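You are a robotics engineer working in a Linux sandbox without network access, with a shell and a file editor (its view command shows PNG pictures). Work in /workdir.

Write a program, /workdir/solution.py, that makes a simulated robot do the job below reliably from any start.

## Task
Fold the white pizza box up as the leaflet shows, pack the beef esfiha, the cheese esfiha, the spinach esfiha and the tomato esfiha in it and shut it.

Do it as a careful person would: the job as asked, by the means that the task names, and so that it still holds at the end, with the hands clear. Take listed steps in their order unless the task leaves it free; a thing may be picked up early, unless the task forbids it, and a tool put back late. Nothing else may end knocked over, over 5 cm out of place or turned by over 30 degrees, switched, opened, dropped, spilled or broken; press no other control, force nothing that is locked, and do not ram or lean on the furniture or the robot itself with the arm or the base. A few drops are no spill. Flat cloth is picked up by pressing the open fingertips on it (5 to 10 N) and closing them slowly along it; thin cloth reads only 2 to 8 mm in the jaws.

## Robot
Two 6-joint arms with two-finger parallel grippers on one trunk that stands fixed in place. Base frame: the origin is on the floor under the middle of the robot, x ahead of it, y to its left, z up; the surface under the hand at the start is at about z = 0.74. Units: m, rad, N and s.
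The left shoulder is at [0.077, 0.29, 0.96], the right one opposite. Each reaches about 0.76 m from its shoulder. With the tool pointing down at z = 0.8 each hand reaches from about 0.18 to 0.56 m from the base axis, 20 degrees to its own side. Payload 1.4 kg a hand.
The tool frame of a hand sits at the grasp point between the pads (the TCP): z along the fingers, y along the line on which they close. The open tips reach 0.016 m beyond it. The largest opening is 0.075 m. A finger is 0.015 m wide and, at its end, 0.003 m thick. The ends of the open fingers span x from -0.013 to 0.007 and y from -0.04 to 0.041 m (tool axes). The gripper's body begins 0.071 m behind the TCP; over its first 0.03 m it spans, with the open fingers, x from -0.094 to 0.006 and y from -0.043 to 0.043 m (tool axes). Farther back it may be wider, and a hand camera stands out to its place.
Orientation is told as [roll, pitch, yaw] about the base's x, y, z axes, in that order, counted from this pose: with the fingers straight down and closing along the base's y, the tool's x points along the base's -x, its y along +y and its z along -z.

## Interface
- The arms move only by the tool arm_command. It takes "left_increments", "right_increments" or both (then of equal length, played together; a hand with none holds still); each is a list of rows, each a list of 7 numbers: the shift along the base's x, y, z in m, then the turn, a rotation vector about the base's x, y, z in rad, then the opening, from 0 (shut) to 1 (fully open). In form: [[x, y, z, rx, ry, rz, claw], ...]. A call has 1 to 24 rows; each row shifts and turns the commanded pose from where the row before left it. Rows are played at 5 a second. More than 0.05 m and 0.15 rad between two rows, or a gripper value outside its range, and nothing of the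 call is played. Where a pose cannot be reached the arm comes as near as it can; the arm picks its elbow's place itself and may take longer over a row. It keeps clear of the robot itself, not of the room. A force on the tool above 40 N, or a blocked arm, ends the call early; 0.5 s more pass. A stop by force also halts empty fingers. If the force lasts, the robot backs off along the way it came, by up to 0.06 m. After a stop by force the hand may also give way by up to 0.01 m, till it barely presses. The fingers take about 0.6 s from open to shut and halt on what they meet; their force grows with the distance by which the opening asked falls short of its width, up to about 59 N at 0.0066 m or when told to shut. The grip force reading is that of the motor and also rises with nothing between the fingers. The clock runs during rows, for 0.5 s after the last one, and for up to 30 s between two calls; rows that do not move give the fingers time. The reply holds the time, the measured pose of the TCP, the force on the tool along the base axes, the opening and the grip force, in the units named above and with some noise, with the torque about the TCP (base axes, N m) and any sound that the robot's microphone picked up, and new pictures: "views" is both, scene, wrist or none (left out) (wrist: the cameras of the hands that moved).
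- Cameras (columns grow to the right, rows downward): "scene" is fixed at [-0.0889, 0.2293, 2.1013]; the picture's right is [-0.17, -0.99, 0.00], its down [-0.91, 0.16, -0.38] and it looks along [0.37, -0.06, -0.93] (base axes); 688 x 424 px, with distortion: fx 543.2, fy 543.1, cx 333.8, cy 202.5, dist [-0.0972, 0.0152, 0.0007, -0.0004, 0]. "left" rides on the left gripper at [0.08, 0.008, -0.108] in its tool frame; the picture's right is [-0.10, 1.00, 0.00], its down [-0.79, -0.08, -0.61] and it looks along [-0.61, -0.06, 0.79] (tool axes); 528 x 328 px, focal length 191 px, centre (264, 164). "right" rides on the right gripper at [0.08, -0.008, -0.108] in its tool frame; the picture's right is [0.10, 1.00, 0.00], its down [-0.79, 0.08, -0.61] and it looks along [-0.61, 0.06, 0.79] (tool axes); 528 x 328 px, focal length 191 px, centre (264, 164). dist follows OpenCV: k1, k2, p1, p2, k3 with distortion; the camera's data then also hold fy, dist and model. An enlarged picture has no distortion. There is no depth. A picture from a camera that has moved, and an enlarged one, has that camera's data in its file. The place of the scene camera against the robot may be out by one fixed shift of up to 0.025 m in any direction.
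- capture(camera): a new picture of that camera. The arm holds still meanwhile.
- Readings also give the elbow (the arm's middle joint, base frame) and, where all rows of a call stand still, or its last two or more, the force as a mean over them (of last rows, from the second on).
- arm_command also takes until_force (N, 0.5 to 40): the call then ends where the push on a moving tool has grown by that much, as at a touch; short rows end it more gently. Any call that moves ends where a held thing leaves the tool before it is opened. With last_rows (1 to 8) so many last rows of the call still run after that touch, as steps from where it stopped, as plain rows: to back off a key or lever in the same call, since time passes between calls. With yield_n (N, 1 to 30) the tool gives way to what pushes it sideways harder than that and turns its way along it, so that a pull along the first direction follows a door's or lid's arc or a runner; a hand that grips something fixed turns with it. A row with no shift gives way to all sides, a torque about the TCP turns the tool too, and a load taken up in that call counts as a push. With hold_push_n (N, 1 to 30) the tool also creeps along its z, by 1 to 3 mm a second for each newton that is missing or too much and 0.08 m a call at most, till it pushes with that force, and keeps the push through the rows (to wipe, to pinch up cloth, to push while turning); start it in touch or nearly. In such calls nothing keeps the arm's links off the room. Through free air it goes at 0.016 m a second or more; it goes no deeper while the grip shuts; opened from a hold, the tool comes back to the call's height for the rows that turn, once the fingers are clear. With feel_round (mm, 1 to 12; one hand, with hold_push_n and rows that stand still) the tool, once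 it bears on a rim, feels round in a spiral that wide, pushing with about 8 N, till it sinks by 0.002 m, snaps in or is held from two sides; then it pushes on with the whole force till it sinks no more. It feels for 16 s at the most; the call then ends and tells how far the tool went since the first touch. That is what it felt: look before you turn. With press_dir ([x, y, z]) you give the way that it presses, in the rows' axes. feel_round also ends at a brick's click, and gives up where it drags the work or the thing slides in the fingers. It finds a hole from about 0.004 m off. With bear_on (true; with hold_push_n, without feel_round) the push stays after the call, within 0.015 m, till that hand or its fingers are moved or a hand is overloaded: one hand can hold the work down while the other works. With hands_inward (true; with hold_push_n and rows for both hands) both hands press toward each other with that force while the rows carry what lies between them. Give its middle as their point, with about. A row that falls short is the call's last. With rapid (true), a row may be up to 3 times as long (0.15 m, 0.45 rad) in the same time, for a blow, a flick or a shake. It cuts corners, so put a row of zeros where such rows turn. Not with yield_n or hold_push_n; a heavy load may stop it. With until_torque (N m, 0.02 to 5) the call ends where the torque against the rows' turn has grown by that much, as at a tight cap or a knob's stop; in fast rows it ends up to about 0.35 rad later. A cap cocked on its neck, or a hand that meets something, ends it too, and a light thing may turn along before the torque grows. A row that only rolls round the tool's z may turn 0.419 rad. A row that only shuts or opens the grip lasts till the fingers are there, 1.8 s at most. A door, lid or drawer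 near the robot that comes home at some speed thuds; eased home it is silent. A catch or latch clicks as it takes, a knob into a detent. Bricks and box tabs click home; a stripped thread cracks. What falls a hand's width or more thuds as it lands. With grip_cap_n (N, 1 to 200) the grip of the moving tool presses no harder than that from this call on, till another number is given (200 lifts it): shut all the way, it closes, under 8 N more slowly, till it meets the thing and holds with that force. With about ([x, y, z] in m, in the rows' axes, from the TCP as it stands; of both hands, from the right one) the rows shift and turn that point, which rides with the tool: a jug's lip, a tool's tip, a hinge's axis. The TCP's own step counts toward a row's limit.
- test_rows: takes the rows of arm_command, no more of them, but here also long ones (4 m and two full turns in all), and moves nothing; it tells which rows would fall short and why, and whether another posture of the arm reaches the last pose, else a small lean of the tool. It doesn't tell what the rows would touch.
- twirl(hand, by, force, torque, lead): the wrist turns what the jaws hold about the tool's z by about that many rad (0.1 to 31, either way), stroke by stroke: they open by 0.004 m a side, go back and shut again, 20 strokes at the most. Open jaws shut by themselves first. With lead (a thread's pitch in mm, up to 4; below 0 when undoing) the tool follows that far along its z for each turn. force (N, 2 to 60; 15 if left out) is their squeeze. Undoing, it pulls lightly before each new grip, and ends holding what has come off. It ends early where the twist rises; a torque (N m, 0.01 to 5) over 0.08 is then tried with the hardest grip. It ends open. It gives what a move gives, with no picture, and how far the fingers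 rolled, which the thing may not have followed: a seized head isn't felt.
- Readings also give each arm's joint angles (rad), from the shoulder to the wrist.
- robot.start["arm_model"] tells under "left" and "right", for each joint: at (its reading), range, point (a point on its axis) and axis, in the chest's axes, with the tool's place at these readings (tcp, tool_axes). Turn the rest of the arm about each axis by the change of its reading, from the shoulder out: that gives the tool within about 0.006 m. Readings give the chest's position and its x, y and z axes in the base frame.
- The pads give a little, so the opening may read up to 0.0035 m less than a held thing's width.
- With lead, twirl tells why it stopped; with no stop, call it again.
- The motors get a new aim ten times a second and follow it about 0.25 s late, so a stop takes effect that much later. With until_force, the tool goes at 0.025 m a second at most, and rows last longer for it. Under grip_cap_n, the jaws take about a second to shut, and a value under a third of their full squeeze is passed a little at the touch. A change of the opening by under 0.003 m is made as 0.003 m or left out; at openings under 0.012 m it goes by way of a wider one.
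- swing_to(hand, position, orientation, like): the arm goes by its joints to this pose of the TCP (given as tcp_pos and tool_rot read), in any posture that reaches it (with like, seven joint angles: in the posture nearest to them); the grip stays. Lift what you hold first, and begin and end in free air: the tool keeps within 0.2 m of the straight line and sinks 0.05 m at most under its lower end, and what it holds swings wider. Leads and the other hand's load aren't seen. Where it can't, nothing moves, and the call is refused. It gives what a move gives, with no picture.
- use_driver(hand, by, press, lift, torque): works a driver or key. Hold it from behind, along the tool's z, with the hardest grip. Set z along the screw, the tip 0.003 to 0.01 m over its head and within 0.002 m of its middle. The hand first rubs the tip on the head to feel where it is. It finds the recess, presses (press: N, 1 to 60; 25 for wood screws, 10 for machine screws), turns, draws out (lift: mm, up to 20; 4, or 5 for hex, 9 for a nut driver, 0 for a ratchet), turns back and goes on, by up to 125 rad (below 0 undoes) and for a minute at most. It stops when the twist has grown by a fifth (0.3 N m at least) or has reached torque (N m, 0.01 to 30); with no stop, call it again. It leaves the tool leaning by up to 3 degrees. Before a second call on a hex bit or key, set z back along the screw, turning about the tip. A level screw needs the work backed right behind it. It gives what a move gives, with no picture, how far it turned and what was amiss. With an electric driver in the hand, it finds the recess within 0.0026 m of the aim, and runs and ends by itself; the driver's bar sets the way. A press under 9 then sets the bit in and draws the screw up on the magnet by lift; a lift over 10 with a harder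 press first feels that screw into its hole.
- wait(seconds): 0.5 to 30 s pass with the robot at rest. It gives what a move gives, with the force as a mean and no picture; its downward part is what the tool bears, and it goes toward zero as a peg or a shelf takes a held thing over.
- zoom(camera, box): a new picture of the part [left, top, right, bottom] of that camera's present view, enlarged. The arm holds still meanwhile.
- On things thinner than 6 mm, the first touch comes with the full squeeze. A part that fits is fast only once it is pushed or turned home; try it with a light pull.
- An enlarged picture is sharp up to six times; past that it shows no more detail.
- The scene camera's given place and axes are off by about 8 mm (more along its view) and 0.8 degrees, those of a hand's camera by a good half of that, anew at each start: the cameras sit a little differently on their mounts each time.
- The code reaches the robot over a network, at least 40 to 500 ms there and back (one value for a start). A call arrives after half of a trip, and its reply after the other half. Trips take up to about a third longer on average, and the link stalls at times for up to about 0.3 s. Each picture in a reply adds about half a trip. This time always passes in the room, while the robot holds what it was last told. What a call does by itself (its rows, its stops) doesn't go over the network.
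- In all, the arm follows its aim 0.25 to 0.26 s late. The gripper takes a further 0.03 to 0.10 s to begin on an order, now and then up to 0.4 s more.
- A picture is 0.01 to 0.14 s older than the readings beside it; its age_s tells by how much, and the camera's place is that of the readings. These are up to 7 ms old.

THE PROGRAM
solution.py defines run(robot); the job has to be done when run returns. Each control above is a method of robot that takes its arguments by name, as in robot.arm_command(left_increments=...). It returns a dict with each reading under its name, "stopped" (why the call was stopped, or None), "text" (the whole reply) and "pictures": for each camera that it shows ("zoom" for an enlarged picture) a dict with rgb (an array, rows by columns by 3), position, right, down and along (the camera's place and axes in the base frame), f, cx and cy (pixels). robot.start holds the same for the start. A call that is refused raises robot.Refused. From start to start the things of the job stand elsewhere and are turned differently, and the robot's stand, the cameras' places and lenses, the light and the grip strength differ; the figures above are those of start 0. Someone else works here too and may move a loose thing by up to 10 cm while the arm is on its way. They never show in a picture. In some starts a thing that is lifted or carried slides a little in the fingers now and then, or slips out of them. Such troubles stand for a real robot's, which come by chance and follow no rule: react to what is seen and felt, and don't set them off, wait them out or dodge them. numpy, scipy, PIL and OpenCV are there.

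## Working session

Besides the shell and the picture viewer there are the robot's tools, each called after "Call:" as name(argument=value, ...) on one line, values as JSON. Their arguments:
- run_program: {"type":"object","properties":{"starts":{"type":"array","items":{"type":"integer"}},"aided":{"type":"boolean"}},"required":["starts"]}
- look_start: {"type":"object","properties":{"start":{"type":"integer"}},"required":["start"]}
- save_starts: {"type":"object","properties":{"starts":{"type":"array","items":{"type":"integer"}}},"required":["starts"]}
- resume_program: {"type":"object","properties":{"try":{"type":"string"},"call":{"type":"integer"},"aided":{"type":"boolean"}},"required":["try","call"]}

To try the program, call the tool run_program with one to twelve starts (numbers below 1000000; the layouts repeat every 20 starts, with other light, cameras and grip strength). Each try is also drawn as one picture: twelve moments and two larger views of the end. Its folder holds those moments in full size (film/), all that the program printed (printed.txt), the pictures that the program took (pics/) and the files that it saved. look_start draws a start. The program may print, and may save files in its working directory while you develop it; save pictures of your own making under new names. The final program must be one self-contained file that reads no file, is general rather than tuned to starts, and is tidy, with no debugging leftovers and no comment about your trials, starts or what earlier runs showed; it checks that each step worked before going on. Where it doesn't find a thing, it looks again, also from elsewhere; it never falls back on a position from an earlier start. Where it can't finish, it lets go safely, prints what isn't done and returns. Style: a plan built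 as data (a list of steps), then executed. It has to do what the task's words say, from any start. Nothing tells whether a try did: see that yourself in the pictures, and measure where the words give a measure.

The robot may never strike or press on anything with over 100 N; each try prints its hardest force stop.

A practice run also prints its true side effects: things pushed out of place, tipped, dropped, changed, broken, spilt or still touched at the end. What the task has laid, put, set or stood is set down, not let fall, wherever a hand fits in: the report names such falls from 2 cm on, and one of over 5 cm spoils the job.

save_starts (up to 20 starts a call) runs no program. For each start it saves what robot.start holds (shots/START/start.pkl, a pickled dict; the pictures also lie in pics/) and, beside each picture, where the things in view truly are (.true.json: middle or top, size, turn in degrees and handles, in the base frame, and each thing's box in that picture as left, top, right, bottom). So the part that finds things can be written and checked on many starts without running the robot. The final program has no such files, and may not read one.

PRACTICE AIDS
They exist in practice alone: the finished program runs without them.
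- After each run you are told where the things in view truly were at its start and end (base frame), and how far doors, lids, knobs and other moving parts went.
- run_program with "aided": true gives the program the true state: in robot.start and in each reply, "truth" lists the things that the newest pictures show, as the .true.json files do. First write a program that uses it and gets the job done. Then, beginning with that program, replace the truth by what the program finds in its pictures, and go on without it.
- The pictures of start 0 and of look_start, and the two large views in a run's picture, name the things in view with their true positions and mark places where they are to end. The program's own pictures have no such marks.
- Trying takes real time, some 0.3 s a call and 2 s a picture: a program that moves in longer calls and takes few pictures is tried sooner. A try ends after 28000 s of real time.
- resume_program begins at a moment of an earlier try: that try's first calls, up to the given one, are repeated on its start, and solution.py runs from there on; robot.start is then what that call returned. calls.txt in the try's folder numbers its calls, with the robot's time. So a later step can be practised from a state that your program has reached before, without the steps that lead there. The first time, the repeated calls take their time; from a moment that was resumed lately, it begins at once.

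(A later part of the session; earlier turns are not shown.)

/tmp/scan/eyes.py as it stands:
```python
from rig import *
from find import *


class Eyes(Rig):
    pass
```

```bash
cd /workdir/dev; sed -n 1,330p job.py
```

```text
from eyes import *

CREASE = .34
HOPELESS = 30
BRACE = vec(.55, .55, 0)
FLAT = pose(p=UP * CARD / 2)
AHEAD = vec(0, -1, 0)
SPOTS = np.c_[grid((.042, -.042), (.044, -.04)), [CARD] * 4]
HEEL = vec(-.026, 0, -.02)  # From a fingertip to where the finger's slanting edge leaves the card that it pinches.
INSIDE = (-.055, -.025, 0, .025, .055)


def lowest_tip(R):
    """The corner of the fingertip that comes down first."""
    return TIP + np.clip(-R[..., 2, :1] * .05, -.006, .006) * vec(1, 0, 0)


def edgewise(heading, flip):
    """A hand that lies in the flat card's plane, pointing this way, with a finger on either face."""
    return spin(UP, heading) @ np.c_[(0, 1, 0), UP, (1, 0, 0)] @ spin(UP, 180 * flip)


def free_edge(name, states):
    """In each state, in the box's axes: the middle of a panel's free edge, the way out to it and the way in which it folds."""
    _, hinge, axis, outline = PANELS[name]
    out = np.cross(UP, axis)
    T = np.array([panel_poses(FLAT, state)[name] for state in states])
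    reach = ((outline - hinge[:2]) @ out[:2]).max() - (.003 if name == 'inner' else 0)
    return apply(T, hinge + out * reach), T[:, :3, :3] @ out, T[:, :3, 2]


def outer_face(name, states, reach):
    """In each state, in the box's axes: the place on a panel's outer face this far from its hinge, the way in which it folds and the way out along it."""
    _, hinge, axis, _ = PANELS[name]
    T = np.array([panel_poses(FLAT, state)[name] for state in states])
    along = T[:, :3, :3] @ np.cross(UP, axis)
    return apply(T, hinge - UP * CARD / 2) + along * np.reshape(reach, (-1, 1)), T[:, :3, 2], along


class Grasp:
    """Ways to set a hand across a hinge of the flat card: a place along it, either way round, tilted across it and along it."""

    def __init__(self, name, along, flip, wedge, lean):
        self.name, self.along, self.flip, self.wedge, self.lean = name, *(np.asarray(a)[..., None] for a in (along, flip, wedge, lean))
        self.axis = PANELS[name][2]
        self.out = np.cross(UP, self.axis)

    def attitude(self, wedge, lean=None):
        return spin(self.axis, -wedge) @ spin(self.out, self.lean if lean is None else lean) @ np.c_[-self.axis, self.out, -UP] @ spin(UP, 180 * self.flip)

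    def finger(self, outward):
        """The point of a fingertip that lies this far outward from the middle of the jaws."""
        return lowest_tip(self.attitude(self.wedge)) + ((1 - 2 * self.flip) * outward)[..., None] * vec(0, 1, 0)

    def pushing(self, states, depth, outward=WIDE / 2, wedge=None):
        """Poses in which a fingertip, so deep past the panel's edge, holds it in these states: the outer finger's pad, or the inner one's back."""
        wedge = self.wedge if wedge is None else wedge
        edge, radial, normal = free_edge(self.name, states)
        angle = np.degrees(np.arctan2(radial[:, 2], radial @ self.out) + 1) % 360 - np.degrees(1)
        face = spin(self.axis, np.maximum(angle, 90 - wedge + 11 * (outward <= 0))) @ self.out
        tips = edge - normal * CARD / 2 - np.asarray(depth)[..., None] * face + self.along[..., None] * self.axis
        return placed(self.attitude(wedge), self.finger(outward), tips)

    def level(self):
        return Grasp(self.name, *(a[..., 0] for a in (self.along, self.flip, self.wedge, 0 * self.lean)))


class Hands(Eyes):
    """What the hands can do with the card."""

    def __init__(self, robot):
        super().__init__(robot)
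        self.chance, self.failures, self.set_down = np.random.default_rng(0), 0, set()

    def waver(self, n):
        """Chance additions to the cost of n ways, so that a step that has failed is not tried in just the same way again."""
        return self.chance.random(n) * min(self.failures, 3) * .4

    def holds(self, h, us, vs, force):
        """The ways in which a hand can press on the card where it lies on the table, with their cost."""
        spots = grid(us, vs)
        at = apply(self.world.base, np.c_[spots, np.full(len(spots), CARD / 2)])
        heading = self.heading(h, at.mean(0))
        g = grid(np.arange(-105, 106, 35), (0, 12, 24, 34, 42, 50), (-75, -50, -25, 0, 25, 50, 75))
        g = g[(g[:, 1] > 0) | (g[:, 2] == 0)]
        R = down(heading + g[:, 0], g[:, 1], heading + g[:, 2])
        T = placed(R, lowest_tip(R), at[:, None]).reshape(-1, 4, 4)
        off_middle = (((spots - spots.mean(0)) / (np.ptp(spots, axis=0) / 2)) ** 2).sum(1)
        cost = ((g[:, 1] / 70) ** 2 + (.1 * off_middle + squeeze(at[:, 0] - self.near - .01, .005))[:, None]).ravel()
        cost += squeeze(self.world.chain[h].solve(T)[1], .015)
        keep = np.argsort(cost)[:2500]
        S = self.stance(h, T[keep], 0, force)
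        cost = cost[keep] + squeeze(S.reach, .015) / 2 + squeeze(S.body, .014) + self.waver(len(keep)) / 2
        keep = np.argsort(cost)[:1200]
        return S.part(keep), cost[keep]

    def pair(self, h, paths, cost, grip, us, vs, states, push=NONE):
        """Picks one of a working hand's paths, and a pose for the other hand to hold the card down meanwhile, in line with the push."""
        push = self.world.base[:3, :3] @ push
        forces = np.outer(np.arange(paths.shape[1]) < 2, push)
        S = self.stance(h, paths, grip, forces)
        cost = cost + self.waver(len(cost)) + squeeze(S.reach.min(1), .012) + squeeze(np.minimum(S.body.min(1), self.stance(h, paths[:, 0], grip, -UP * 8).body + .006), .01)
        cost += squeeze(S.gap_to_things(cKDTree(self.others()), tips=1).min(1), .015)
        if push.any():
            J = self.world.chain[h].jacobian(S.q[:, 0], apply(paths[:, 0], TIP) - unit(push) * WIDE / 2)[:, :3]
            lift = (J * J[:, 2:] * (1 / STIFFNESS + FLEX)).sum(-1)
            cost += np.maximum(lift @ unit(push) / lift[:, 2], 0) ** 2
        best = HOPELESS, 0, None
        if cost.min() > HOPELESS:
            return best
        holds, hold_cost = self.holds(other(h), us, vs, -UP * 24 - push * BRACE)
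        cloud, crowding = self.cloud(*states), np.full(len(hold_cost), np.nan)
        for i in np.argsort(cost)[:25]:
            total = cost[i] + hold_cost + np.cross(apply(holds.T, TIP) - apply(paths[i, 0], TIP), push)[:, 2] ** 2 + np.nan_to_num(crowding)
            for some in np.array_split(np.argsort(total), 12):
                if total[some[0]] > best[0] - .03:
                    break
                total[some] += squeeze(holds.part(some).gap_to_arm(S.part(i)), .02)
                new = some[np.isnan(crowding[some]) & (total[some] < best[0])]
                crowding[new] = squeeze(holds.part(new).gap_to_things(cloud), .012)
                total[new] += crowding[new]
                best = min(best, (total[some].min(), i, holds.T[some[total[some].argmin()]]), key=lambda plan: plan[0])
        return best

    def footing(self, grasp):
        """For each way to take a flat panel's edge: whether the finger has the table under it, and whether it has room beside the table."""
        edge = free_edge(grasp.name, [{}])[0] + grasp.along * grasp.axis
        x = apply(self.world.base, edge[:, None] + grid((-.012, .012), (-.012, .012)) @ np.array([grasp.axis, grasp.out]))[..., 0]
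        return x.min(1) > self.near + .003, x.max(1) < self.near - .003

    def feel(self, h, T, point, level=TABLE):
        """Lowers a point of the hand onto a level surface to learn how high the hand truly is."""
        W, ch = self.world, self.world.chain[h]
        lever = ch.jacobian(ch.solve(T)[0], apply(T, point))[2] ** 2
        give, flex = (lever / STIFFNESS).sum(), lever @ FLEX
        T = moved(T, UP * (level + .003 - apply(T, point)[2]))
        for depth in np.arange(0, .014 + 14 * give, max(4 * give, .001)):
            self.go(h, T, force=-UP * depth / give)
            at, read = apply(W.tool(h), point), self.last[h + '_force'][2]
            borne = ((at[2] - level - .003 + depth) / give + read) / 2
            if depth and (borne > 6 and read < 2 * borne - 4 or read > 12):
                too_high = at[2] + max(borne, read) * flex - level
                self.trace('felt', h, point, vec(depth / give, borne, too_high * 1000))
                return W.touched(h, at, too_high, .0005 + 2.5 * flex)
        raise Trouble('the table is not where it was seen')

    def begin(self, h, T, grip, hold, force):
        """Brings a hand to where it starts its work, and has the other one press the card down."""
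        self.travel(**{other(h): (moved(hold, UP * .015), 0), h: (T, grip)})
        self.see(h)
        self.hold(other(h), hold, force)
        self.see(h)

    def hold(self, h, T, force):
        self.feel(h, T, lowest_tip(T[:3, :3]), TABLE + CARD)
        self.play({h: [(T, None, -UP * force * share) for share in (.2, .4, .6, .8, .9, 1)]})
        self.holding[h] = -UP * force, BRACE

    def local(self, h):
        """The true pose of a tool in the box's axes."""
        return inv(self.in_world(np.eye(4))) @ self.tool(h)

    def let_go(self, h, away=UP * .015):
        T, push = self.goal[h], self.push[h]
        self.holding.pop(h, None)
        self.play({h: [(T, None, push * share) for share in (.6, .3, 0)] + [(moved(T, away), None, NONE)]})

    def path(self, poses, forces=NONE, grips=None):
        """Poses and forces, given in the box's axes, as a path to play."""
        poses = self.in_world(poses.reshape(-1, 4, 4))
        return list(zip(poses, np.broadcast_to(grips, len(poses)), np.broadcast_to(forces, (len(poses), 3)) @ self.world.base[:3, :3].T))

    def work(self, h, poses, forces=NONE, grips=None, **kw):
        """Takes a hand through poses and forces given in the box's axes, while the holding hand leans against it."""
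        paths = {h: self.path(poses, forces, grips)}
        if other(h) in self.holding:
            force, share = self.holding[other(h)]
            paths[other(h)] = [(self.goal[other(h)], None, force - push * share) for _, _, push in paths[h]]
        self.play(paths, **kw)

    def prise(self, h, grasp, states, push, lever):
        """Lifts a flat panel: one corner of a fingertip raises its cut edge a little by friction, and the other corner is rolled under it."""
        edge, radial, normal = free_edge(grasp.name, states)
        edge, side = edge - normal * CARD / 2 + grasp.along * grasp.axis, np.sign(grasp.lean)
        corner = TIP + (1 - 2 * grasp.flip) * vec(side[0] * .006, WIDE / 2, 0)
        lifts = np.maximum(CREASE / lever - push * radial[:, 2], 0)

        def poses(at, lean, yaw):
            return placed(spin(UP, side * yaw) @ grasp.attitude(grasp.wedge, side * lean), corner, at)

        def where():
            return apply(self.local(h), corner)
        outside, full = poses(edge[0] + grasp.out * .007, 0, 8)[0], abs(grasp.lean[0])
        self.work(h, moved(outside, UP * .008))
        self.feel(h, self.in_world(outside), corner + (1 - 2 * grasp.flip) * vec(0, .003, 0))
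        self.work(h, moved(outside, UP * .0007 - np.outer((0, 3, 7, 7, 7, 7, 7, 7), grasp.out / 1000)), np.outer((0, 0, 0, .2, .4, .6, .8, 1), -grasp.out * push) - UP)
        self.trace('in', h, corner, '')
        gap = UP * min(.09 * lever, .005)
        legs = [(edge[0] + gap * part, [0], [8], lifts[0] * share) for part, share in ((.6, .2), (.9, .3), (1, .3))]
        legs += [(edge[0] + gap, full * vec(.3, .65, 1, 1, 1), [8, 8, 8, 2, -4], lifts[0] * .2)]
        legs += [(at, [full], [-4], lift) for at, lift in zip(edge[1:], lifts[1:])]
        lag = 0
        for at, lean, yaw, lift in legs:
            self.work(h, poses(at + UP * lag, vec(*lean), vec(*yaw)), UP * lift - grasp.out * push)
            miss = where() - at
            self.trace('prise', h, corner, np.round(miss * 1000, 1))
            lag = np.clip(lag - .8 * miss[2], -.006, .015)
            if miss @ grasp.out < -.02:
                self.work(h, poses(at + UP * .03, full, 0))
                raise Trouble('the edge slipped off the finger')

    def scoop(self, h, grasp, states, push, lever):
        """Lifts a flat panel that overhangs the table, with a finger's pad under its edge."""
        poses, radial = grasp.level().pushing(states, .009), free_edge(grasp.name, states)[1]
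        lifts = np.maximum(CREASE / lever - push * radial[:, 2], 0)
        self.work(h, moved(poses[0], np.outer((10, 10, 3, 0, 0, 0, 0, 0), grasp.out / 1000) + np.outer((.02, 0, 0, 0, 0, 0, 0, 0), UP)), np.outer((0, 0, 0, .2, .4, .6, .8, 1), -grasp.out * push))
        self.work(h, poses, np.outer(lifts, UP) - grasp.out * push)
        self.trace('scoop', h, TIP, np.round((self.local(h) - poses[-1])[:3, 3] * 1000))

    def trace(self, *a):
        pass


class Job(Hands):
    def fold_over(self, name, push, most, dwell, alongs, vs, hands):
        """Gets under a flat panel's edge and holds the panel so far over, and for so long, that it springs back to upright."""
        W, lever = self.world, np.ptp(PANELS[name][3][:, 0])
        flat, g = W.angles[name] < 10, grid(alongs, (0, 1), (5, 10, 15), (-15, 15))
        on_table, overhangs = self.footing(Grasp(name, *g.T))
        cost = .3 * (g[:, 0] / .1) ** 2 + ((g[:, 2] - 12) / 20) ** 2 + HOPELESS * (flat & ~on_table & ~overhangs)
        g[:, 2] += 12 * overhangs
        angles = np.linspace(max(W.angles[name] - 8, 12), most, 24)
        states = [{name: a} for a in angles]
        depth, grips = np.interp(angles, (12, 45), (.005, lever / 4)), np.interp(angles, (30, 90), (WIDE, .026))
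        ways = Grasp(name, *g.T)
        first = ways.level().pushing([{}] if flat else states[:1], 0 if flat else depth[0])
        paths = self.in_world(np.concatenate([first, ways.pushing(states, depth, grips / 2)[:, [0, 5, 10, 15, 20, 23]]], 1))
        plans = [(*self.pair(h, paths, cost, .05, ways.out[0] * vec(-.005, .01, .025), vs, states[12::5], -ways.out * push * flat), h) for h in hands]
        cost, i, hold, h = min(plans, key=lambda plan: plan[0])
        yield cost
        self.trace('plan', None, None, (h, [round(float(p[0]), 2) for p in plans], g[i] * (1000, 1, 1, 1), apply(inv(W.base) @ hold, TIP)[:2] * 1000))
        grasp, cracking = Grasp(name, *g[i]), [{name: a} for a in (0, 11, 17, 24, 31, 37)]
        self.begin(h, moved(paths[i, 0], W.base[:3, :3] @ grasp.out * .008 + UP * .035), WIDE, hold, 26)
        if flat:
            (self.scoop if overhangs[i] else self.prise)(h, grasp, cracking, push, lever)
            self.work(h, moved(self.local(h), np.outer((0, 0, 0, .012), grasp.out)), np.outer((.6, .3, 0, 0), -grasp.out * push))
        _, radial, normal = free_edge(name, states)
        poses = grasp.pushing(states, depth, grips / 2)
        forces = normal * np.interp(angles - angles[0], (0, 18), (0, 1))[:, None] * np.interp(angles, (130, 150), (7, 11))[:, None]
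        forces -= radial * np.interp(angles, (12, 20, 60), (0, 4, 0))[:, None] * flat
        self.work(h, moved(poses[0], grasp.out * .01 - UP * .002))
        self.work(h, poses, forces, grips)
        self.trace('over', h, grasp.finger(vec(grips[-1] / 2))[0], '')
        self.call('wait', seconds=dwell)
        self.trace('over', h, grasp.finger(vec(grips[-1] / 2))[0], '')
        back = np.flatnonzero(angles > 62)[::-1]
        self.work(h, poses[back], forces[back] * np.linspace(1, 0, len(back))[:, None], grips[back])
        self.work(h, moved(poses[back[-1]], UP * .035))
        self.let_go(other(h))
        W.doubt(**{k: (-16, 8) for k in FOLDS if PANELS[k][0] == name})

    def raise_side(self, name):
        return self.fold_over(name, 13, 150, 8, (-.05, -.025, 0, .025, .05), (-.06, -.03, 0, .03, .06), HANDS)

    def crease_wing(self, name):
        return self.fold_over(name, 16, 160, 1, np.sign(PANELS[name][1][0]) * vec(.025, .01, -.01, -.03), (.175, .19, .205, .22, .24), ['left'])

    def slide(self, target):
        """Takes the box by a standing wall and slides it to a new place."""
        W, grasps, cost = self.world, [], []
        g = grid((0, 1), (-.04, 0, .04), (-40, -20, 0, 20, 40))
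        for name in self.standing():
            R = Grasp(name, *g.T[[1, 0]], 0 * g[:, 0], g[:, 2]).attitude(np.zeros((len(g), 1)))[:, 0]
            middle, inward, _ = outer_face(name, [W.angles], .023)
            grasps += list(placed(R, TIP, middle + inward * (.005 if name == 'front' else .0015) + g[:, 1:2] * PANELS[name][2]))
            cost += list((g[:, 2] / 60) ** 2 + (g[:, 1] / .1) ** 2)
        grasps, cloud = np.array(grasps), self.cloud(leave=('front', 'top', 'inner', 'sideN', 'sideF'))
        paths, best = self.in_world(self.way_to(target) @ grasps[:, None]), (np.inf,)
        for h in HANDS:
            S = self.stance(h, np.concatenate([paths, moved(paths[:, [0, -1]], UP * .05)], 1), .04)
            total = cost + squeeze(S.reach.min(1), .02) + squeeze(S.body.min(1), .02) + squeeze(S.gap_to_things(cKDTree(self.others())).min(1), .015)
            total += squeeze(self.stance(h, paths[:, 0], .04).gap_to_things(cloud), .008) + self.waver(len(total))
            best = min(best, (total.min(), total.argmin(), h))
        cost, i, h = best
        yield cost
        wall = self.standing()[i // len(g)]
        self.trace('plan', None, None, (round(cost, 2), h, wall, g[i % len(g)]))
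        self.travel(**{other(h): (PARK[other(h)], None), h: (moved(paths[i, 0], UP * .045), .04)})
        self.see(h)
        self.work(h, grasps[[i] * 2])
        self.work(h, grasps[[i] * 6], grips=0, grip_cap_n=25)
        self.trace('pinched', h, TIP, self.last[h + '_opening'] * 1000)
        held = inv(self.tool(h)) @ W.base
        self.play({h: [(moved(T, UP * .003), None, NONE) for T in paths[i]] + [(paths[i, -1], None, NONE)]}, step=.012, turn=.06)
        now = self.tool(h) @ held
        W.base = box_pose(*now[:2, 3], np.arctan2(now[1, 0], now[0, 0]))
        self.play({h: [(paths[i, -1], .04, NONE)] * 3 + [(moved(paths[i, -1], UP * .05), None, NONE)]}, grip_cap_n=200)
        W.doubt(**{wall: (max(W.angles[wall], 84), 4)})

    def standing(self):
        return [name for name in ('sideN', 'sideF', 'front') if self.world.angles[name] > 65]

    def way_to(self, target):
        """Five poses from the box's place to another, in its own axes."""
        shift, shares = inv(self.world.base) @ target, np.linspace(0, 1, 5)
        return pose(rot(np.outer(shares, rotvec(shift[:3, :3]))), np.outer(shares, shift[:3, 3]))

    def pack(self, name):
        """Lifts an esfiha with a light grip and sets it down in a free corner of the box."""
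        h, lift, yaws, tilts = 'right', UP * .065, np.arange(-100, 101, 10), np.arange(0, 41, 8)
        there = [at for k, at in self.food.items() if k != name and self.in_box(k)]
        spots = apply(self.in_world(np.eye(4)), SPOTS)
        spot = spots[np.argmax([min([np.linalg.norm(at - taken) for taken in there] + [.07]) for at in spots])]

        def around(at, yaw, tilt):
            yaw = yaw + self.heading(h, at)
            return placed(down(yaw, tilt, yaw), TIP - UP * .005, at + UP * .009)

        def costs(at, opening):
            T = around(at, yaws, tilts[:, None])
            S = self.stance(h, np.array([T, moved(T, lift)]), opening)
            cost = squeeze(S.own.min(0), .015) + squeeze(S.gap_to_things(self.cloud(leave=[name])).min(0), .008)
            return cost + (yaws / 200) ** 2 + (tilts[:, None] / 80) ** 2
        put_cost = costs(spot, .064)
        yield put_cost.min()
        self.look_for_food(name)
        for _ in range(5):
            was, g = self.food[name], grid(tilts, yaws, yaws)
            opening = .066 if self.in_box(name) else WIDE
            cost = (costs(was, opening)[:, :, None] + put_cost[:, None]).ravel() + ((g[:, 1] - g[:, 2]) / 200) ** 2 + self.waver(len(g))
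```

```bash
cd /workdir/dev; sed -n 330,580p job.py
```

```text
            cost = (costs(was, opening)[:, :, None] + put_cost[:, None]).ravel() + ((g[:, 1] - g[:, 2]) / 200) ** 2 + self.waver(len(g))
            best = np.argsort(cost)[:60]
            arcs = np.stack([around(was + (spot - was) * t + lift, g[best, 1:] @ (1 - t, t), g[best, 0]) for t in np.linspace(0, 1, 9)], 1)
            cost = cost[best] + squeeze(self.stance(h, arcs, .055).own.min(1), .012)
            self.trace('plan', None, None, (g[best[cost.argmin()]], round(cost.min(), 2)))
            if cost.min() > HOPELESS / 2:
                raise Trouble('the fingers do not get round it')
            arc = arcs[cost.argmin()]
            self.travel(right=(moved(arc[0], -UP * .01), opening))
            if (pick := self.close_in(h, name, moved(arc[0], -lift))) is not None:
                return self.carry(h, name, pick, arc, moved(arc[-1], -lift - UP * .001))
        raise Trouble('it is not where it was')

    def close_in(self, h, name, pick):
        """Comes down to just over an esfiha, looking on the way. Gives the pose in which to grip it, or None if it has been moved."""
        was, view = self.food[name], self.picture(h)
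        if name not in self.food_in(view):
            self.look_for_food(name)
        elif np.linalg.norm(self.food[name] - was) < .012:
            pick = moved(pick, self.food[name] - was)
            self.go(h, moved(pick, UP * .023))
            shift = food_shift(view, self.picture(h), self.food[name])
            self.trace('shift', None, None, np.r_[self.food[name] - was, shift] * 1000)
            if np.linalg.norm(shift) < .009:
                return pick
            self.look_for_food(name)
        return None

    def carry(self, h, name, pick, arc, put):
        self.go(h, moved(pick, UP * .008))
        self.feel(h, pick, lowest_tip(pick[:3, :3]), FOOD_FLOOR)
        self.play({h: [(pick, None, NONE)] * 2})
        self.play({h: [(pick, 0, NONE)] * 10}, grip_cap_n=4)
        self.trace('gripped', h, TIP, (self.last[h + '_opening'] * 1000, self.last[h + '_finger_force']))
        for leg in (moved(pick, UP * vec([.004])), moved(pick, UP * vec([.03], [.065])), arc[1:], moved(put, UP * vec([.03], [.012], [.004], [0], [0])), []):
            if not .04 < self.last[h + '_opening'] < .062:
                raise Trouble('it is not in the fingers')
            self.carrying = pick, put
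            self.play({h: [(T, None, NONE) for T in leg]}, step=.02, turn=.1, carrying=True)
            self.trace('carry', h, TIP, (self.last[h + '_opening'] * 1000, self.last[h + '_finger_force']))
        self.play({h: [(put, .064, NONE)] * 4})
        self.carrying, self.food[name] = (), apply(put, TIP) * (1, 1, 0) + UP * FOOD_FLOOR
        self.set_down.add(name)
        self.play({h: [(moved(put, UP * .07), None, NONE)]}, grip_cap_n=200)

    def in_box(self, name):
        return name in self.food and np.abs(apply(inv(self.world.base), self.food[name])[:2]).max() < .075

    def twist(self, name, tip, heading, leans, firsts, lasts, rest, us, vs, ends={}):
        """Pinches a panel and twists it past its angle of rest, while the folds that carry it go to their ends. A lesser twist is held for longer."""
        W, (parent, hinge, axis, _) = self.world, PANELS[name]

        def poses(ways, shares, ends=ends, back=False):
            flip, lean, first, last = ways.T
            first = np.full(len(ways), rest) if back else first + W.angles[name]
            carrier = np.array([panel_poses(FLAT, {**W.angles, **{k: W.angles[k] + (a - W.angles[k]) * t for k, a in ends.items()}})[parent] for t in shares])
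            turn = turn_about(hinge, axis, np.radians(first[:, None] + np.outer(last - first, shares)))
            R, out = edgewise(heading + lean, flip), np.cross(UP, axis)
            return carrier @ turn @ placed(R, TIP, vec(*tip, 0) + np.outer(np.maximum(-R @ HEEL @ out - .016, 0), out))[:, None]
        g, shares, away = grid((0, 1), leans, firsts, lasts), np.linspace(0, 1, 7), pose(p=-UP * .05)
        paths = self.in_world(np.concatenate([poses(g, [0]) @ away, poses(g, [0], back=True) @ away, poses(g, shares)], 1))
        cost = (g[:, 1] / 50) ** 2 + ((g[:, 2] - firsts[0]) / 40) ** 2 + (lasts[0] - g[:, 3]) / 25
        cost += squeeze(self.stance('left', self.in_world(poses(g, shares, {})), .003).gap_to_things(self.cloud(leave=[name] + [parent] * (parent != 'lid')), .045).min(1), .003)
        plans = [(*self.pair(h, paths, cost, .003, us, vs, [{name: lasts[0]}]), h) for h in HANDS]
        cost, i, hold, h = min(plans, key=lambda plan: plan[0])
        yield cost
        self.trace('plan', None, None, (h, [round(float(p[0]), 2) for p in plans], g[i], apply(inv(W.base) @ hold, TIP)[:2] * 1000))
        path, back = poses(g[i:i + 1], np.linspace(0, 1, 15))[0], poses(g[i:i + 1], np.linspace(1, 0, 7), back=True)[0]
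        swing = apply(poses(g[i:i + 1] * (1, 1, 0, 1), [0])[0, 0], TIP) - apply(path[0], TIP)
        over, grip = moved(path[0], swing / 2), .034 + np.linalg.norm(swing)
        self.begin(h, self.in_world(over @ away), grip, hold, 18)
        self.work(h, np.array([over, path[0], path[0], path[0]]), grips=(grip, .012, 0, 0))
        self.trace('pinched', h, TIP, self.last[h + '_opening'] * 1000)
        if not .001 < self.last[h + '_opening'] < .005:
            raise Trouble('the card is not between the fingers')
        self.work(h, path)
        self.call('wait', seconds=2.5 + .6 * float(lasts[0] - g[i, 3]))
        self.trace('twisted', h, TIP, '')
        self.work(h, back)
        self.work(h, back[-1], grips=.025)
        self.work(h, back[-1] @ away)
        self.let_go(other(h))
        W.doubt(**{k: (None, 5) for k in lineage(parent)})

    def fold_ear(self, name):
        W, (s, end) = self.world, np.sign(PANELS[name][1][:2])
        vs = [-.055, 0, .055] + [-.175, -.125] * bool(W.angles['front'] < 10) + [.19, .25] * bool(W.angles['lid'] + W.angles['back'] < 10)
        return self.twist(name, (s * .118, end * .128), 90 + s * 90, (-24, -12, 0, 12, 24), (-10, 5, 20, 35), (164, 158, 151, 144), 90, (-.055, 0, .055), vs)

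    def crease_flap(self):
        return self.twist('flap', (0, .343), -90, (-45, -30, -15, 0, 15, 30, 45), (0,), (130, 123, 115), 68, INSIDE, INSIDE, {'back': 15})

    def raise_lid(self):
        """Prises up the end of the lid and takes it up until the back wall stands."""
        W, h = self.world, 'left'
        # back, lid, flap, tilt of the hand (degrees), depth (mm), push on the face and toward the box (N)
        rise = vec((1, .5, 0, 25, 4, .5, 5), (1.5, 1, 0, 42, 7, .5, 4), (3, 2.5, 0, 42, 18, 1, 3), (8, 7, 1, 42, 22, 1.5, 0), (20, 10, 1, 42, 22, 1.5, 0),
                   (35, 9, 1, 42, 22, 1.5, 0), (50, 9, 1, 40, 22, 1.5, 0), (65, 9, 1, 38, 22, 1.5, 0), (80, 9, 1, 35, 22, 1.5, 0), (90, 15, 2, 35, 22, 2, 0),
                   (90, 30, 2, 35, 22, 2, 0))
        states = [dict(zip(('back', 'lid', 'flap'), row)) for row in rise]
        g = grid((-.04, 0, .04), (0, 1), (5, 10, 15), (-15, 15))
        ways = Grasp('flap', *g.T)
        paths = self.in_world(np.concatenate([ways.level().pushing([{}], 0), ways.pushing(states, rise[:, 4] / 1000, wedge=rise[:, 3])], 1))
        cost = .3 * (g[:, 0] / .1) ** 2 + ((g[:, 2] - 12) / 20) ** 2 + HOPELESS * ~self.footing(ways)[0]
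        cost, i, hold = self.pair(h, paths, cost, WIDE, INSIDE, INSIDE, states[-3:], -ways.out * 6)
        yield cost
        self.trace('plan', None, None, (cost, g[i] * (1000, 1, 1, 1), apply(inv(W.base) @ hold, TIP)[:2] * 1000))
        grasp = Grasp('flap', *g[i])
        self.begin(h, moved(paths[i, 0], W.base[:3, :3] @ grasp.out * .008 + UP * .035), WIDE, hold, 22)
        self.prise(h, grasp, [{}], 8, .27)
        poses = grasp.pushing(states, rise[:, 4] / 1000, wedge=rise[:, 3])
        forces = free_edge('flap', states)[2] * rise[:, 5:6] - np.outer(rise[:, 6], grasp.out)
        for k in range(len(poses)):
            self.work(h, poses[k], forces[k])
            self.trace('rise', h, TIP, np.round((self.local(h) - poses[k])[1:3, 3] * 1000))
        self.work(h, np.r_[poses[:4:-1], moved(poses[5], vec((0, .03, 0), (0, .09, .04)))])
        self.let_go(other(h))
        W.doubt(flap=(None, 3))

    def roll_front(self):
        """Raises the front wall and rolls its end over the ears with one finger, then pinches the double wall till its tabs take."""
        W, h = self.world, 'right'
        # front, top, inner, tilt of the hand (degrees), depth or opening (mm), push on the face and toward the box (N)
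        rise = vec((3, 2, 1, 25, 4, 1, 7), (4, 3, 2, 42, 7, 1, 6), (8, 6, 5, 42, 18, 1.5, 5), (14, 8, 7, 42, 20, 3.5, 1), (25, 8, 7, 42, 20, 3.5, 0),
                   (40, 7, 6, 40, 20, 3, 0), (55, 5, 5, 35, 20, 3, 0), (70, 5, 5, 28, 20, 3, 0), (90, 6, 6, 20, 18, 4, 0))
        roll = vec((40, 0, 0, 30, 52, 0, 0), (65, 3, 3, 30, 52, 2, 0), (90, 6, 6, 28, 52, 4, 0), (91, 20, 10, 26, 52, 7, 0), (91, 40, 8, 24, 54, 6, 0),
                   (91, 60, 8, 22, 56, 6, 0), (91, 80, 8, 20, 56, 6, 0), (90, 90, 15, 16, 52, 7, 0), (90, 90, 30, 10, 44, 7, 0), (90, 90, 45, 4, 36, 6, 0),
                   (90, 90, 60, 0, 27, 4, 0), (90, 90, 75, 0, 18, 2, 0), (90, 90, 90, 0, 10, 0, 0))

        def states(table):
            return [dict(zip(('front', 'top', 'inner'), row)) for row in table]

        def forces(table):
            return free_edge('inner', states(table))[2] * table[:, 5:6] + np.outer(table[:, 6], (0, 1, 0))

        def rising(grasp):
            return grasp.pushing(states(rise), rise[:, 4] / 1000, wedge=rise[:, 3])

        def rolling(flip, lean):
            depth = np.interp(np.arange(-len(roll), 0), (-5, -3, -1), (.012, .003, .004))
            return Grasp('inner', 0 * flip, flip, 0 * flip, lean).pushing(states(roll), depth, -roll[:, 4] / 2000 - .002 * (roll[:, 3] > 12), roll[:, 3])
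        flat, g = W.angles['front'] < 25, grid((-.02, 0, .02), (0, 1), (5, 10, 15), (-15, 15), (-20, -10, 0, 10, 20))
        roll[:, :3] = np.maximum(roll[:, :3], [min(W.angles[name], 75) for name in ('front', 'top', 'inner')])
        ways = Grasp('inner', *g.T[:4])
        paths = [ways.level().pushing([{}], 0), rising(ways)[:, [1, 5, 8]]] * int(flat) + [rolling(g[:, 1], g[:, 4])[:, ::2]]
        paths = self.in_world(np.concatenate(paths, 1))
        cost = .3 * (g[:, 0] / .1) ** 2 + ((g[:, 2] - 12) / 20) ** 2 + (g[:, 4] / 40) ** 2 + HOPELESS * (flat & ~self.footing(ways)[0])
        cost, i, hold = self.pair(h, paths, cost, .05, (-.05, -.025, 0, .025, .05), (0, .02, .04, .06), states(roll)[2::4], -ways.out * 10)
        yield cost
        self.trace('plan', None, None, (cost, g[i] * (1000, 1, 1, 1, 1), apply(inv(W.base) @ hold, TIP)[:2] * 1000))
        grasp = Grasp('inner', *g[i, :4])
        self.begin(h, moved(paths[i, 0], W.base[:3, :3] @ grasp.out * (.008 if flat else .05) + UP * .035), WIDE, hold, 26)
        if flat:
            self.prise(h, grasp, [{}], 10, .1)
            poses = rising(grasp)
            for k in range(len(poses)):
                self.work(h, poses[k], forces(rise)[k])
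                self.trace('rise', h, TIP, np.round((self.local(h) - poses[k])[1:3, 3] * 1000))
            self.work(h, np.r_[poses[:4:-1], moved(poses[5], vec((0, -.02, 0), (0, -.09, 0)))])
        poses = rolling(g[i, 1], g[i, 4])
        self.work(h, moved(poses[0], grasp.out * .05), grips=roll[0, 4] / 1000)
        for k in range(len(poses)):
            self.work(h, poses[k], forces(roll)[k], roll[k, 4] / 1000)
            self.trace('roll', h, TIP, (np.round((self.local(h) - poses[k])[1:3, 3] * 1000), self.last[h + '_opening'], self.last[h + '_finger_force']))
            if np.abs((self.local(h) - poses[k])[1:3, 3]).max() > .018:
                raise Trouble('the wall does not roll over')
        self.latch(h, poses[-1])
        self.work(h, poses[-1], grips=.03, grip_cap_n=200)
        self.work(h, moved(poses[-1], UP * .06))
        self.let_go(other(h))
        W.doubt(fearN=(90, 2), fearF=(90, 2), sideN=(90, 2), sideF=(90, 2))

    def latch(self, h, T):
        """Pinches the double wall, rocking to lift its tabs over the floor, then strokes it down with an ever lighter grip till both tabs click."""
        self.clicks = 0
        for rock in (0, 8, 14, 14):
            rocked = placed(spin((1, 0, 0), rock) @ T[:3, :3], TIP, apply(T, TIP))
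            self.work(h, np.array([T] * 4 + [rocked] * 3 + [T] * 2), grips=0, grip_cap_n=200)
            self.trace('down', h, TIP, (rock, self.last[h + '_opening'] * 1000, self.last[h + '_finger_force']))
            for cap in (32, 24, 17, 13, 10):
                if self.last[h + '_opening'] < .0115 and self.clicks < 2:
                    self.work(h, np.array([T] * 3), -UP * (10 if cap > 30 else 20), grip_cap_n=cap)
                    self.trace('down', h, TIP, (cap, self.last[h + '_opening'] * 1000, self.last[h + '_finger_force']))
            self.work(h, T)
            if self.clicks > 1:
                return
            self.work(h, np.array([T] * 3), grips=.018, grip_cap_n=200)

    def pointing(self, h, hinge, tips, tilts, grip, outward):
        """Poses that bring a fingertip to these places, the hand pointing inward across a hinge and leaning as suits the arm."""
        g = grid((0, 1), (-30, -20, -10, 0, 10, 20, 30))
        grasp = Grasp(hinge, 0 * g[:, 0], g[:, 0], 45 + 0 * g[:, 0], g[:, 1])
        poses = placed(grasp.attitude(tilts + 0 * g[:, :1]), grasp.finger(np.reshape(outward, -1)), tips)
        S = self.stance(h, self.in_world(np.concatenate([moved(poses[:, :1], grasp.out * .05), poses], 1)), grip)
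        cost = (g[:, 1] / 30) ** 2 + squeeze(S.reach.min(1), .02) + squeeze(S.body.min(1), .02) + squeeze(S.gap_to_things(cKDTree(self.others()), 1).min(1), .02)
        return cost.min(), poses[cost.argmin()]

    def shut(self):
        """The left hand brings the lid over and ends astride the back edge, while the right one backs the front wall."""
        W = self.world
        # back, lid, tilt of the hand (degrees), fingertip from the hinge and opening (mm), push on the face and toward the hinge (N)
        over = vec((45, 10, 55, 165, 20, .6, 0), (56, 12, 55, 160, 20, .9, .3), (62, 13, 55, 125, 40, 1.2, .6), (68, 14, 55, 90, 70, 1.8, .9),
                   (74, 15, 55, 65, 70, 2.5, 1.2), (84, 17, 52, 55, 70, 3.2, 1), (90, 22, 50, 55, 70, 4, 0), (90, 32, 47, 55, 70, 5, 0),
                   (90, 45, 43, 55, 70, 5, 0), (90, 58, 40, 55, 70, 5, 0), (90, 68, 37, 55, 70, 4.5, 0))
        now = W.angles['back'], min(W.angles['lid'], 60)
        over = over[over[:, :2].sum(1) > min(sum(now), 150)]
        over = np.r_[[(*now, *over[0, 2:5], 0, 0)], over]
        tips, normal, along = outer_face('lid', [dict(back=a, lid=b) for a, b in over[:, :2]], over[:, 3] / 1000)
        grips, off = over[:, 4] / 1000, -normal[0] * .022
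        cost, left = self.pointing('left', 'lid', tips, over[:, 2], .07, -grips / 2 - .001)
        right = self.pointing('right', 'front', vec((0, -.0985, .028)), vec(45), 0, 0)[1][0]
        yield cost + self.pointing('right', 'front', vec((0, -.13, .11), (0, -.07, .11), (0, -.08, .04)), vec(40, 12, 14), .06, 0)[0]
        self.travel(right=(self.in_world(moved(right, AHEAD * .025 + UP * .01)), 0), left=(self.in_world(moved(left[0], off - AHEAD * .045)), grips[0]))
        self.see('right')
        self.work('right', moved(right, np.outer((.015, .005, .001), AHEAD)))
        self.holding['right'] = NONE, vec(.8, .8, 0)
        self.work('left', moved(left[0], np.array([off - AHEAD * .045, off])))
        self.work('left', left, normal * over[:, 5:6] - along * over[:, 6:], grips, step=.012)
        self.trace('over', 'left', TIP, np.round((self.local('left') - left[-1])[1:3, 3] * 1000))
        self.let_go('right', W.base[:3, :3] @ AHEAD * .03)
        W.doubt(.003, 1, back=(90, 1), lid=(68, 4))
        self.tuck_flap()

    def tuck_flap(self):
        """With the left hand behind the back wall, the right one comes astride the lid's end: one finger bends the flap in, the other takes the lid down."""
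        W, h = self.world, 'right'
        astride, push = inv(self.in_world(np.eye(4))) @ self.goal['left'], self.push['left'] @ W.base[:3, :3]
        self.work(h, moved(self.pointing(h, 'front', vec((0, -.13, .1)), vec(40), .06, 0)[1][0], vec((0, -.01, -.03), (0, 0, .015))), grips=.06)
        self.see(h)
        lid, flap = min(W.angles['lid'], 71), W.angles['flap']
        # lid, flap (degrees), outer fingertip from the flap's hinge and off its face (mm), push on the flap and on the lid (N)
        tuck = vec((lid - 4, flap, 31, 14, 0, 0), (lid, flap, 31, 3, 0, 0), (73, 78, 31, 0, 1, 1), (73, 94, 31, 0, 3, 1), (73, 110, 30, 0, 4.5, 1), (77, 110, 30, 0, 4.5, 1.5),
                   (80.5, 107, 26, 0, 4, 1.5), (81.5, 94, 21, 0, 2, 1.5), (83, 90, 15, 22, 0, 1.5), (87, 90, 15, 24, 0, 3), (91, 90, 15, 24, 0, 4), (91, 90, 15, 24, 0, 7))
        states = [dict(back=90, lid=a, flap=b) for a, b in tuck[:, :2]]
        outer, normal, _ = outer_face('flap', states, tuck[:, 2] / 1000)
        inner, inward, _ = outer_face('lid', states, .152)
        outer, forces = outer - normal * tuck[:, 3:4] / 1000, normal * tuck[:, 4:5] + inward * tuck[:, 5:]
        span = inner - outer
        poses = self.pointing(h, 'front', (outer + inner) / 2, np.degrees(np.arctan2(span[:, 2], span[:, 1])), .05, 0)[1]
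        lag = NONE
        for k, (T, force, grip) in enumerate(zip(poses, forces, np.linalg.norm(span, axis=1))):
            self.play({h: self.path(moved(T, lag), force, grip), 'left': self.path(astride, push * (k < 3) - force * (0, .8, 0))})
            miss = (self.local(h) - T)[:3, 3]
            self.trace('tuck', 'right', TIP, (np.round(miss[1:] * 1000), round(grip * 1000)))
            lag = np.clip(lag - miss * (0, .7, .7), (0, -.01, -.005), (0, .015, .005))
        self.let_go('left', W.base[:3, :3] @ vec(0, .02, .04))
        self.trace('home', 'right', TIP, '')
        self.let_go(h, UP * .05)
        self.trace('home', 'right', TIP, '')
```

```bash
cd /workdir/dev; cat steps.py eyes.py main.py
```

```text
from job import *

# words: what the step is called. action, part: the method that does it. folds: the angles at which a try may leave them; the last is the aim.
# slack: how far short of its aim the first fold may stay. home: where the box best stands for the step (x, y, yaw). Angles are in degrees.
Step = namedtuple('Step', 'words action part folds slack home')
WALLS, LID = (.37, .13, -3), (.365, .1, 0)
UPRIGHT = 0, 22, 45, 68, 110, 89
# Stages follow each other; the steps of one stage may go in any order.
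PLAN = [
    [Step(f'raise the {words} side wall', 'raise_side', (name,), {name: UPRIGHT}, 6, WALLS) for words, name in (('far', 'sideF'), ('near', 'sideN'))],
    [Step(f'fold in the {words} ear', 'fold_ear', (name,), {name: UPRIGHT}, 5, WALLS)
     for words, name in (('far front', 'fearF'), ('far back', 'bearF'), ('near front', 'fearN'), ('near back', 'bearN'))],
    [Step('roll the front wall over the ears', 'roll_front', (),
          dict(inner=(0, 0, 1, 4, 28, 57, 70, 60, 98), top=(0, 0, 1, 20, 48, 52, 25, 60, 81), front=(0, 20, 43, 50, 52, 52, 52, 75, 90)), 14, WALLS)],
    [Step(f'fold in the {words} wing', 'crease_wing', (name,), {name: UPRIGHT}, 11, LID) for words, name in (('far', 'wingF'), ('near', 'wingN'))],
    [Step('raise the back wall and the lid', 'raise_lid', (), dict(back=(0, 12, 25, 35), lid=(0, 0, 2, 9)), 12, LID)],
    [Step('fold in the flap', 'crease_flap', (), dict(flap=(0, 0, 22, 45, 68, 68, 68), back=(10, 22, 30, 26, 14, 36, 26)), 12, LID)],
    [Step(f'pack the {name} esfiha', 'pack', (name,), {}, 0, LID) for name in FILLINGS],
    [Step('shut the lid', 'shut', (),
          dict(lid=(9, 9, 15, 30, 45, 58, 78, 78, 94), back=(15, 35, 45, 47, 52, 58, 86, 86, 88), flap=(68, 68, 68, 68, 68, 72, 68, -7, 86)), 7, LID)],
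]
EASY, MOST_TRIES = 1.7, 6


class Worker(Job):
    """Takes the steps of the plan: makes room for each, does it, and looks whether it is done."""

    def done(self, step, tries=0):
        if step.action == 'pack':
            return self.in_box(*step.part) and (step.part[0] in self.set_down or tries > 2)
        name, angles = next(iter(step.folds.items()))
        return self.world.angles[name] > angles[-1] - step.slack - min(3 * max(tries - 1, 0), 6)

    def cost(self, step, base):
        """How hard a step is with the box at this place."""
        here, self.world.base = self.world.base, base
        cost = next(getattr(self, step.action)(*step.part))
        self.world.base = here
        return cost

    def room(self, places):
        """How much room the card has at these places: to the stands, the robot, the table's edge and the tray."""
        card = card_cloud(np.eye(4), self.world.angles)[::17]
        pts = apply(places, card)
        x, high = pts[..., 0], card[:, 2] > .025
        room = [self.far - .008 - x.max(-1), x[..., high].min(-1, initial=1) - .18, np.minimum(x.mean(-1), places[..., 0, 3]) - self.near - .05]
        if self.tray is not None:
            room.append((np.abs(apply(inv(self.tray), pts[..., ~high, :])[..., :2]) - TRAY).max(-1).min(-1) - .015)
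        return np.min(room, 0)

    def make_room(self, step, cost):
        """Slides the box to a place where a step is easier, if there is one."""
        W = self.world
        g = grid(np.arange(.29, .54, .01), np.arange(.02, .3, .015), np.arange(-21, 22, 7))
        places = box_pose(g[:, 0], g[:, 1], g[:, 2] * DEG)
        g = (g - step.home) / (.03, .06, 12)
        odds = np.where(self.room(places) > 0, (g ** 2).sum(1), np.inf)
        best, least = (cost - .4, None), min(self.room(W.base), 0) - .003
        for _ in range(14):
            i = odds.argmin()
            if best[0] < EASY - .4 or odds[i] == np.inf:
                break
            odds += 3 * np.exp(-((g - g[i]) ** 2).sum(1) * 2)
            odds[i] = np.inf
            if self.room(W.base @ self.way_to(places[i])).min() > least:
                cost = self.cost(step, places[i])
                self.trace('place', None, None, (np.round(g[i] * (30, 60, 12) + vec(1000, 1000, 1) * step.home), round(cost, 1)))
                if cost < best[0]:
                    best = min(best, (cost + max(next(self.slide(places[i])) - 1.5, 0), places[i]), key=lambda place: place[0])
        if best[1] is not None:
            self.do(self.slide(best[1]))
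            self.survey()

    def do(self, action):
        if next(action) > HOPELESS / 2:
            raise Trouble('the hands cannot get at it')
        next(action, None)

    def attempt(self, step, cost):
        W, caution = self.world, 0
        before = {name: W.angles[name] for name in step.folds}
        try:
            if cost > EASY and self.standing():
                self.make_room(step, cost)
            self.do(getattr(self, step.action)(*step.part))
            W.doubt(**{name: (angles[-1], 7) for name, angles in step.folds.items()})
        except Trouble as trouble:
            print(f'While trying to {step.words}: {trouble}.')
            caution = (W.caution + .004) * isinstance(trouble, OutOfReach)
            self.back_off()
            W.doubt(.01, 3, **{name: (None, 10) for name in step.folds})
        W.caution = 0
        guesses, slant = [before] + [dict(zip(step.folds, angles)) for angles in zip(*step.folds.values())], 24 * ('back' in step.folds)
        self.survey(guesses, slant)
        if step.folds and not self.done(step):
            self.survey(guesses, slant, 1 + self.failures % 3)
        W.caution = caution

    def prepare(self):
        self.find_blank()
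        self.learn_arm('left')
        self.find_stands()
        self.learn_arm('right')
        self.find_tray()
        self.find_edge()

    def take(self, stage):
        tries = {step.words: 0 for step in stage}
        while todo := [step for step in stage if not self.done(step, tries[step.words])]:
            costs = []
            while len(costs) < len(todo) and min(costs, default=np.inf) > EASY:
                costs.append(self.cost(todo[len(costs)], self.world.base))
            step = todo[np.round(costs, 1).argmin()]
            self.failures = tries[step.words]
            if self.failures == MOST_TRIES:
                raise Trouble(f'{MOST_TRIES} tries to {step.words} have failed')
            self.attempt(step, min(costs) + 2 * (self.failures == 3))
            tries[step.words] += 1
            self.failures = 0
from rig import *

# Where to look for the esfihas: how far before the stands, y, and the hand's yaw.
FOOD_LOOKS = (.2, -.2, 80), (.2, -.32, 70), (.2, -.08, 80), (.17, -.25, 0), (.31, -.25, 0), (.25, -.42, 50)
# Where to look at the box from: the hand, its distance and its yaw.
BOX_LOOKS = ('left', .2, 0), ('left', .17, -60), ('right', .17, 60), ('left', .24, 50)


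class Eyes(Rig):
    """Finds things with the hands' cameras."""

    def look_from(self, h, at, distance, yaw, slant=0):
        """A view with the fingers pointing at a place from this far, as nearly at this slant as the arm can."""
        heading, g = self.heading(h, at), grid((-25, 0, 25), (0, 8, 16, 24, 32, 40), (-40, -20, 0, 20, 40), (1, .8, 1.25))
        T = placed(down(yaw + g[:, 0], g[:, 1], heading + g[:, 2]), np.outer(distance * g[:, 3], (-.12, 0, 1)), at)
        S = self.stance(h, T, WIDE)
        cost = ((g - (0, 0, 0, 1)) ** 2 / vec(60, np.inf, 90, .4) ** 2).sum(1) + 8 * (1 - T[:, :3, 2] @ down(yaw, slant, yaw)[:, 2])
        cost += squeeze(S.own, .02) + squeeze(S.gap_to_things(self.cloud(), tips=-1, most=.02), .02)
        targets = {other(h): (PARK[other(h)], None), h: (T[cost.argmin()], WIDE)}
        try:
            self.travel(**targets)
        except Trouble:
            self.back_off()
            self.travel(**targets)
        return self.picture(h)

    def locate(self, view, places, guesses=()):
        """Fits the box where it is believed to be, failing that at other places, then with other guesses at its folds."""
        W = self.world
        best = W.fit([view], 2)
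        if best.share < .72:
            _, pts, along, free = rim_points(W.base, W.angles, view.prior[:3, 3])
            view.T, before = view.prior, W.P.copy()
            starts = best_places(view, places, apply(inv(W.base), pts), along @ W.base[:3, :3], free, .016, 5)
            W.doubt(.015, 4)
            elsewhere = max((W.fit([view], 1, T) for T in starts), key=lambda fit: fit.score)
            if elsewhere.score > best.score + 6:
                best = elsewhere
            else:
                W.P = before
        for guess in guesses:
            fit = W.fit([view], int(best.share < .66), best.base, {**best.angles, **guess})
            if fit.score > best.score + 2:
                best = fit
        self.trace('locate', None, None, (round(best.share, 2), round(best.score)))
        if best.share > .5 and best.score > 10:
            W.accept(best)
            return True
        return False

    def nearby(self):
        """Poses to which someone may have moved the box."""
        shifts = grid(*[np.arange(-.12, .121, .012)] * 2, np.arange(-32, 33, 4))
        return self.world.base @ pose(spin(UP, shifts[:, 2]), shifts * (1, 1, 0))

    def find_blank(self):
        W = self.world
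        places = box_pose(*grid(np.arange(.15, .7, .015), np.arange(-.15, .45, .015), np.radians(np.arange(-48, 49, 4))).T)
        W.doubt(.05, 10)
        found = any(self.locate(W.view(h, self.last['pictures'][h]), places) for h in HANDS)
        for y, tilt in ((.3, 0), (.15, 25), (.35, 25)):
            if not found:
                self.travel(right=(PARK['right'], WIDE), left=(pose(down(0, tilt), (.3, y, 1.02)), WIDE))
                found = self.locate(self.picture('left'), places)
        if not found:
            raise Trouble('no pizza box is to be seen')
        self.far = card_cloud(W.base, W.angles)[:, 0].max() + .02

    def learn_arm(self, h):
        """Looks at the flat blank in several postures, and at the fingertips, to learn where the hand truly is."""
        W, side = self.world, np.sign(self.world.chain[h].points[0][1])
        for v, distance, roll in ((.07, .15, 0), (0, .09, 65), (.04, .04, 20), (0, .1, -60), (.09, .1, -20)):
            at = apply(W.base, vec(0, v * side, 0))
            self.locate(self.look_from(h, at, distance, self.heading(h, at) + roll * side), self.nearby())
            if distance < .05:
                W.see_tips(h, self.call('zoom', camera=h, box=[170, 110, 358, 227])['pictures']['zoom'])

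    def find_stands(self):
        W, views = self.world, []
        for v, yaw in ((.12, -80), (.05, 80), (.25, -70), (.15, 0)):
            views.append(self.look_from('left', apply(W.base, vec(0, v, 0)), .2, yaw))
            self.locate(views[-1], self.nearby())
            if len(views) > 1 and (far := foot_of_stands(views, card_cloud(W.base, W.angles))):
                self.far = far
                return
        raise Trouble('the free part of the table is not to be made out')

    def find_edge(self):
        """Looks ahead from close to the robot for the table's near edge."""
        W, views = self.world, []
        for h, y in (('right', -.14), ('left', .44), ('left', .14)):
            self.travel(**{other(h): (PARK[other(h)], None), h: (pose(down(), (.245, y, .9)), WIDE)})
            views.append(self.picture(h))
        self.near = table_edge(views, np.r_[card_cloud(W.base, W.angles), self.others()], self.far)
        self.trace('table', None, None, (self.near, self.far))

    def food_in(self, view):
        found = find_food(view, self.far)
        self.food.update(found)
        return found

    def look_for_food(self, *names):
        """Looks at these esfihas where they were last seen, and then all over the table and into the box."""
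        W, missing = self.world, set(names)
        last = [self.food[name] for name in names if name in self.food]
        looks = [('right', np.mean(last, 0), .2 if len(names) > 1 else .13, 80)] if last else []
        looks += [('right', vec(self.far - x, y, TABLE), .22, yaw) for x, y, yaw in FOOD_LOOKS] + [('left', W.base[:3, 3], .2, 0)]
        for h, at, distance, yaw in looks:
            view = self.look_from(h, at, distance, yaw)
            missing -= set(self.food_in(view))
            if not missing:
                return view
        raise Trouble('no ' + ' or '.join(sorted(missing)) + ' esfiha is to be seen')

    def find_tray(self):
        for _ in range(2):
            view = self.look_for_food(*FILLINGS)
        self.tray = find_tray(view, np.array(list(self.food.values())))
        self.trace('food', None, None, None)

    def survey(self, guesses=(), slant=0, first=0):
        """Sees where the box stands and how it is folded: from above, or aslant to see how high the lid is."""
        W = self.world
        W.doubt(.004, 1.2)
        at = apply(W.base, vec(0, .12, .06)) if slant else card_cloud(W.base, W.angles).mean(0) * (1, 1, 0) + UP * TABLE
        for h, distance, yaw in BOX_LOOKS[first:] + BOX_LOOKS[:first]:
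            view = self.look_from(h, at, distance, yaw, slant)
            if self.locate(view, self.nearby(), guesses):
                return self.food_in(view)
        raise Trouble('the box is not to be seen')

    def see(self, h):
        """Checks from close by that the box is where it was, and sets the hand right against it."""
        W = self.world
        W.doubt(.001, .2)
        fit = W.fit([self.picture(h)], 1)
        self.trace('see', None, None, (round(fit.share, 2), round(fit.score)))
        if fit.share < .4:
            raise Trouble('the box is not where it was')
        W.accept(fit)


def run(robot):
    worker, stages = Worker(robot), list(PLAN)
    try:
        worker.prepare()
        while stages:
            worker.take(stages[0])
            stages.pop(0)
        print('The box is folded, packed and shut.')
    except Trouble as trouble:
        worker.back_off()
        print(f'Stopped: {trouble}. Not done:', '; '.join(step.words for stage in stages for step in stage if not worker.done(step)))
```

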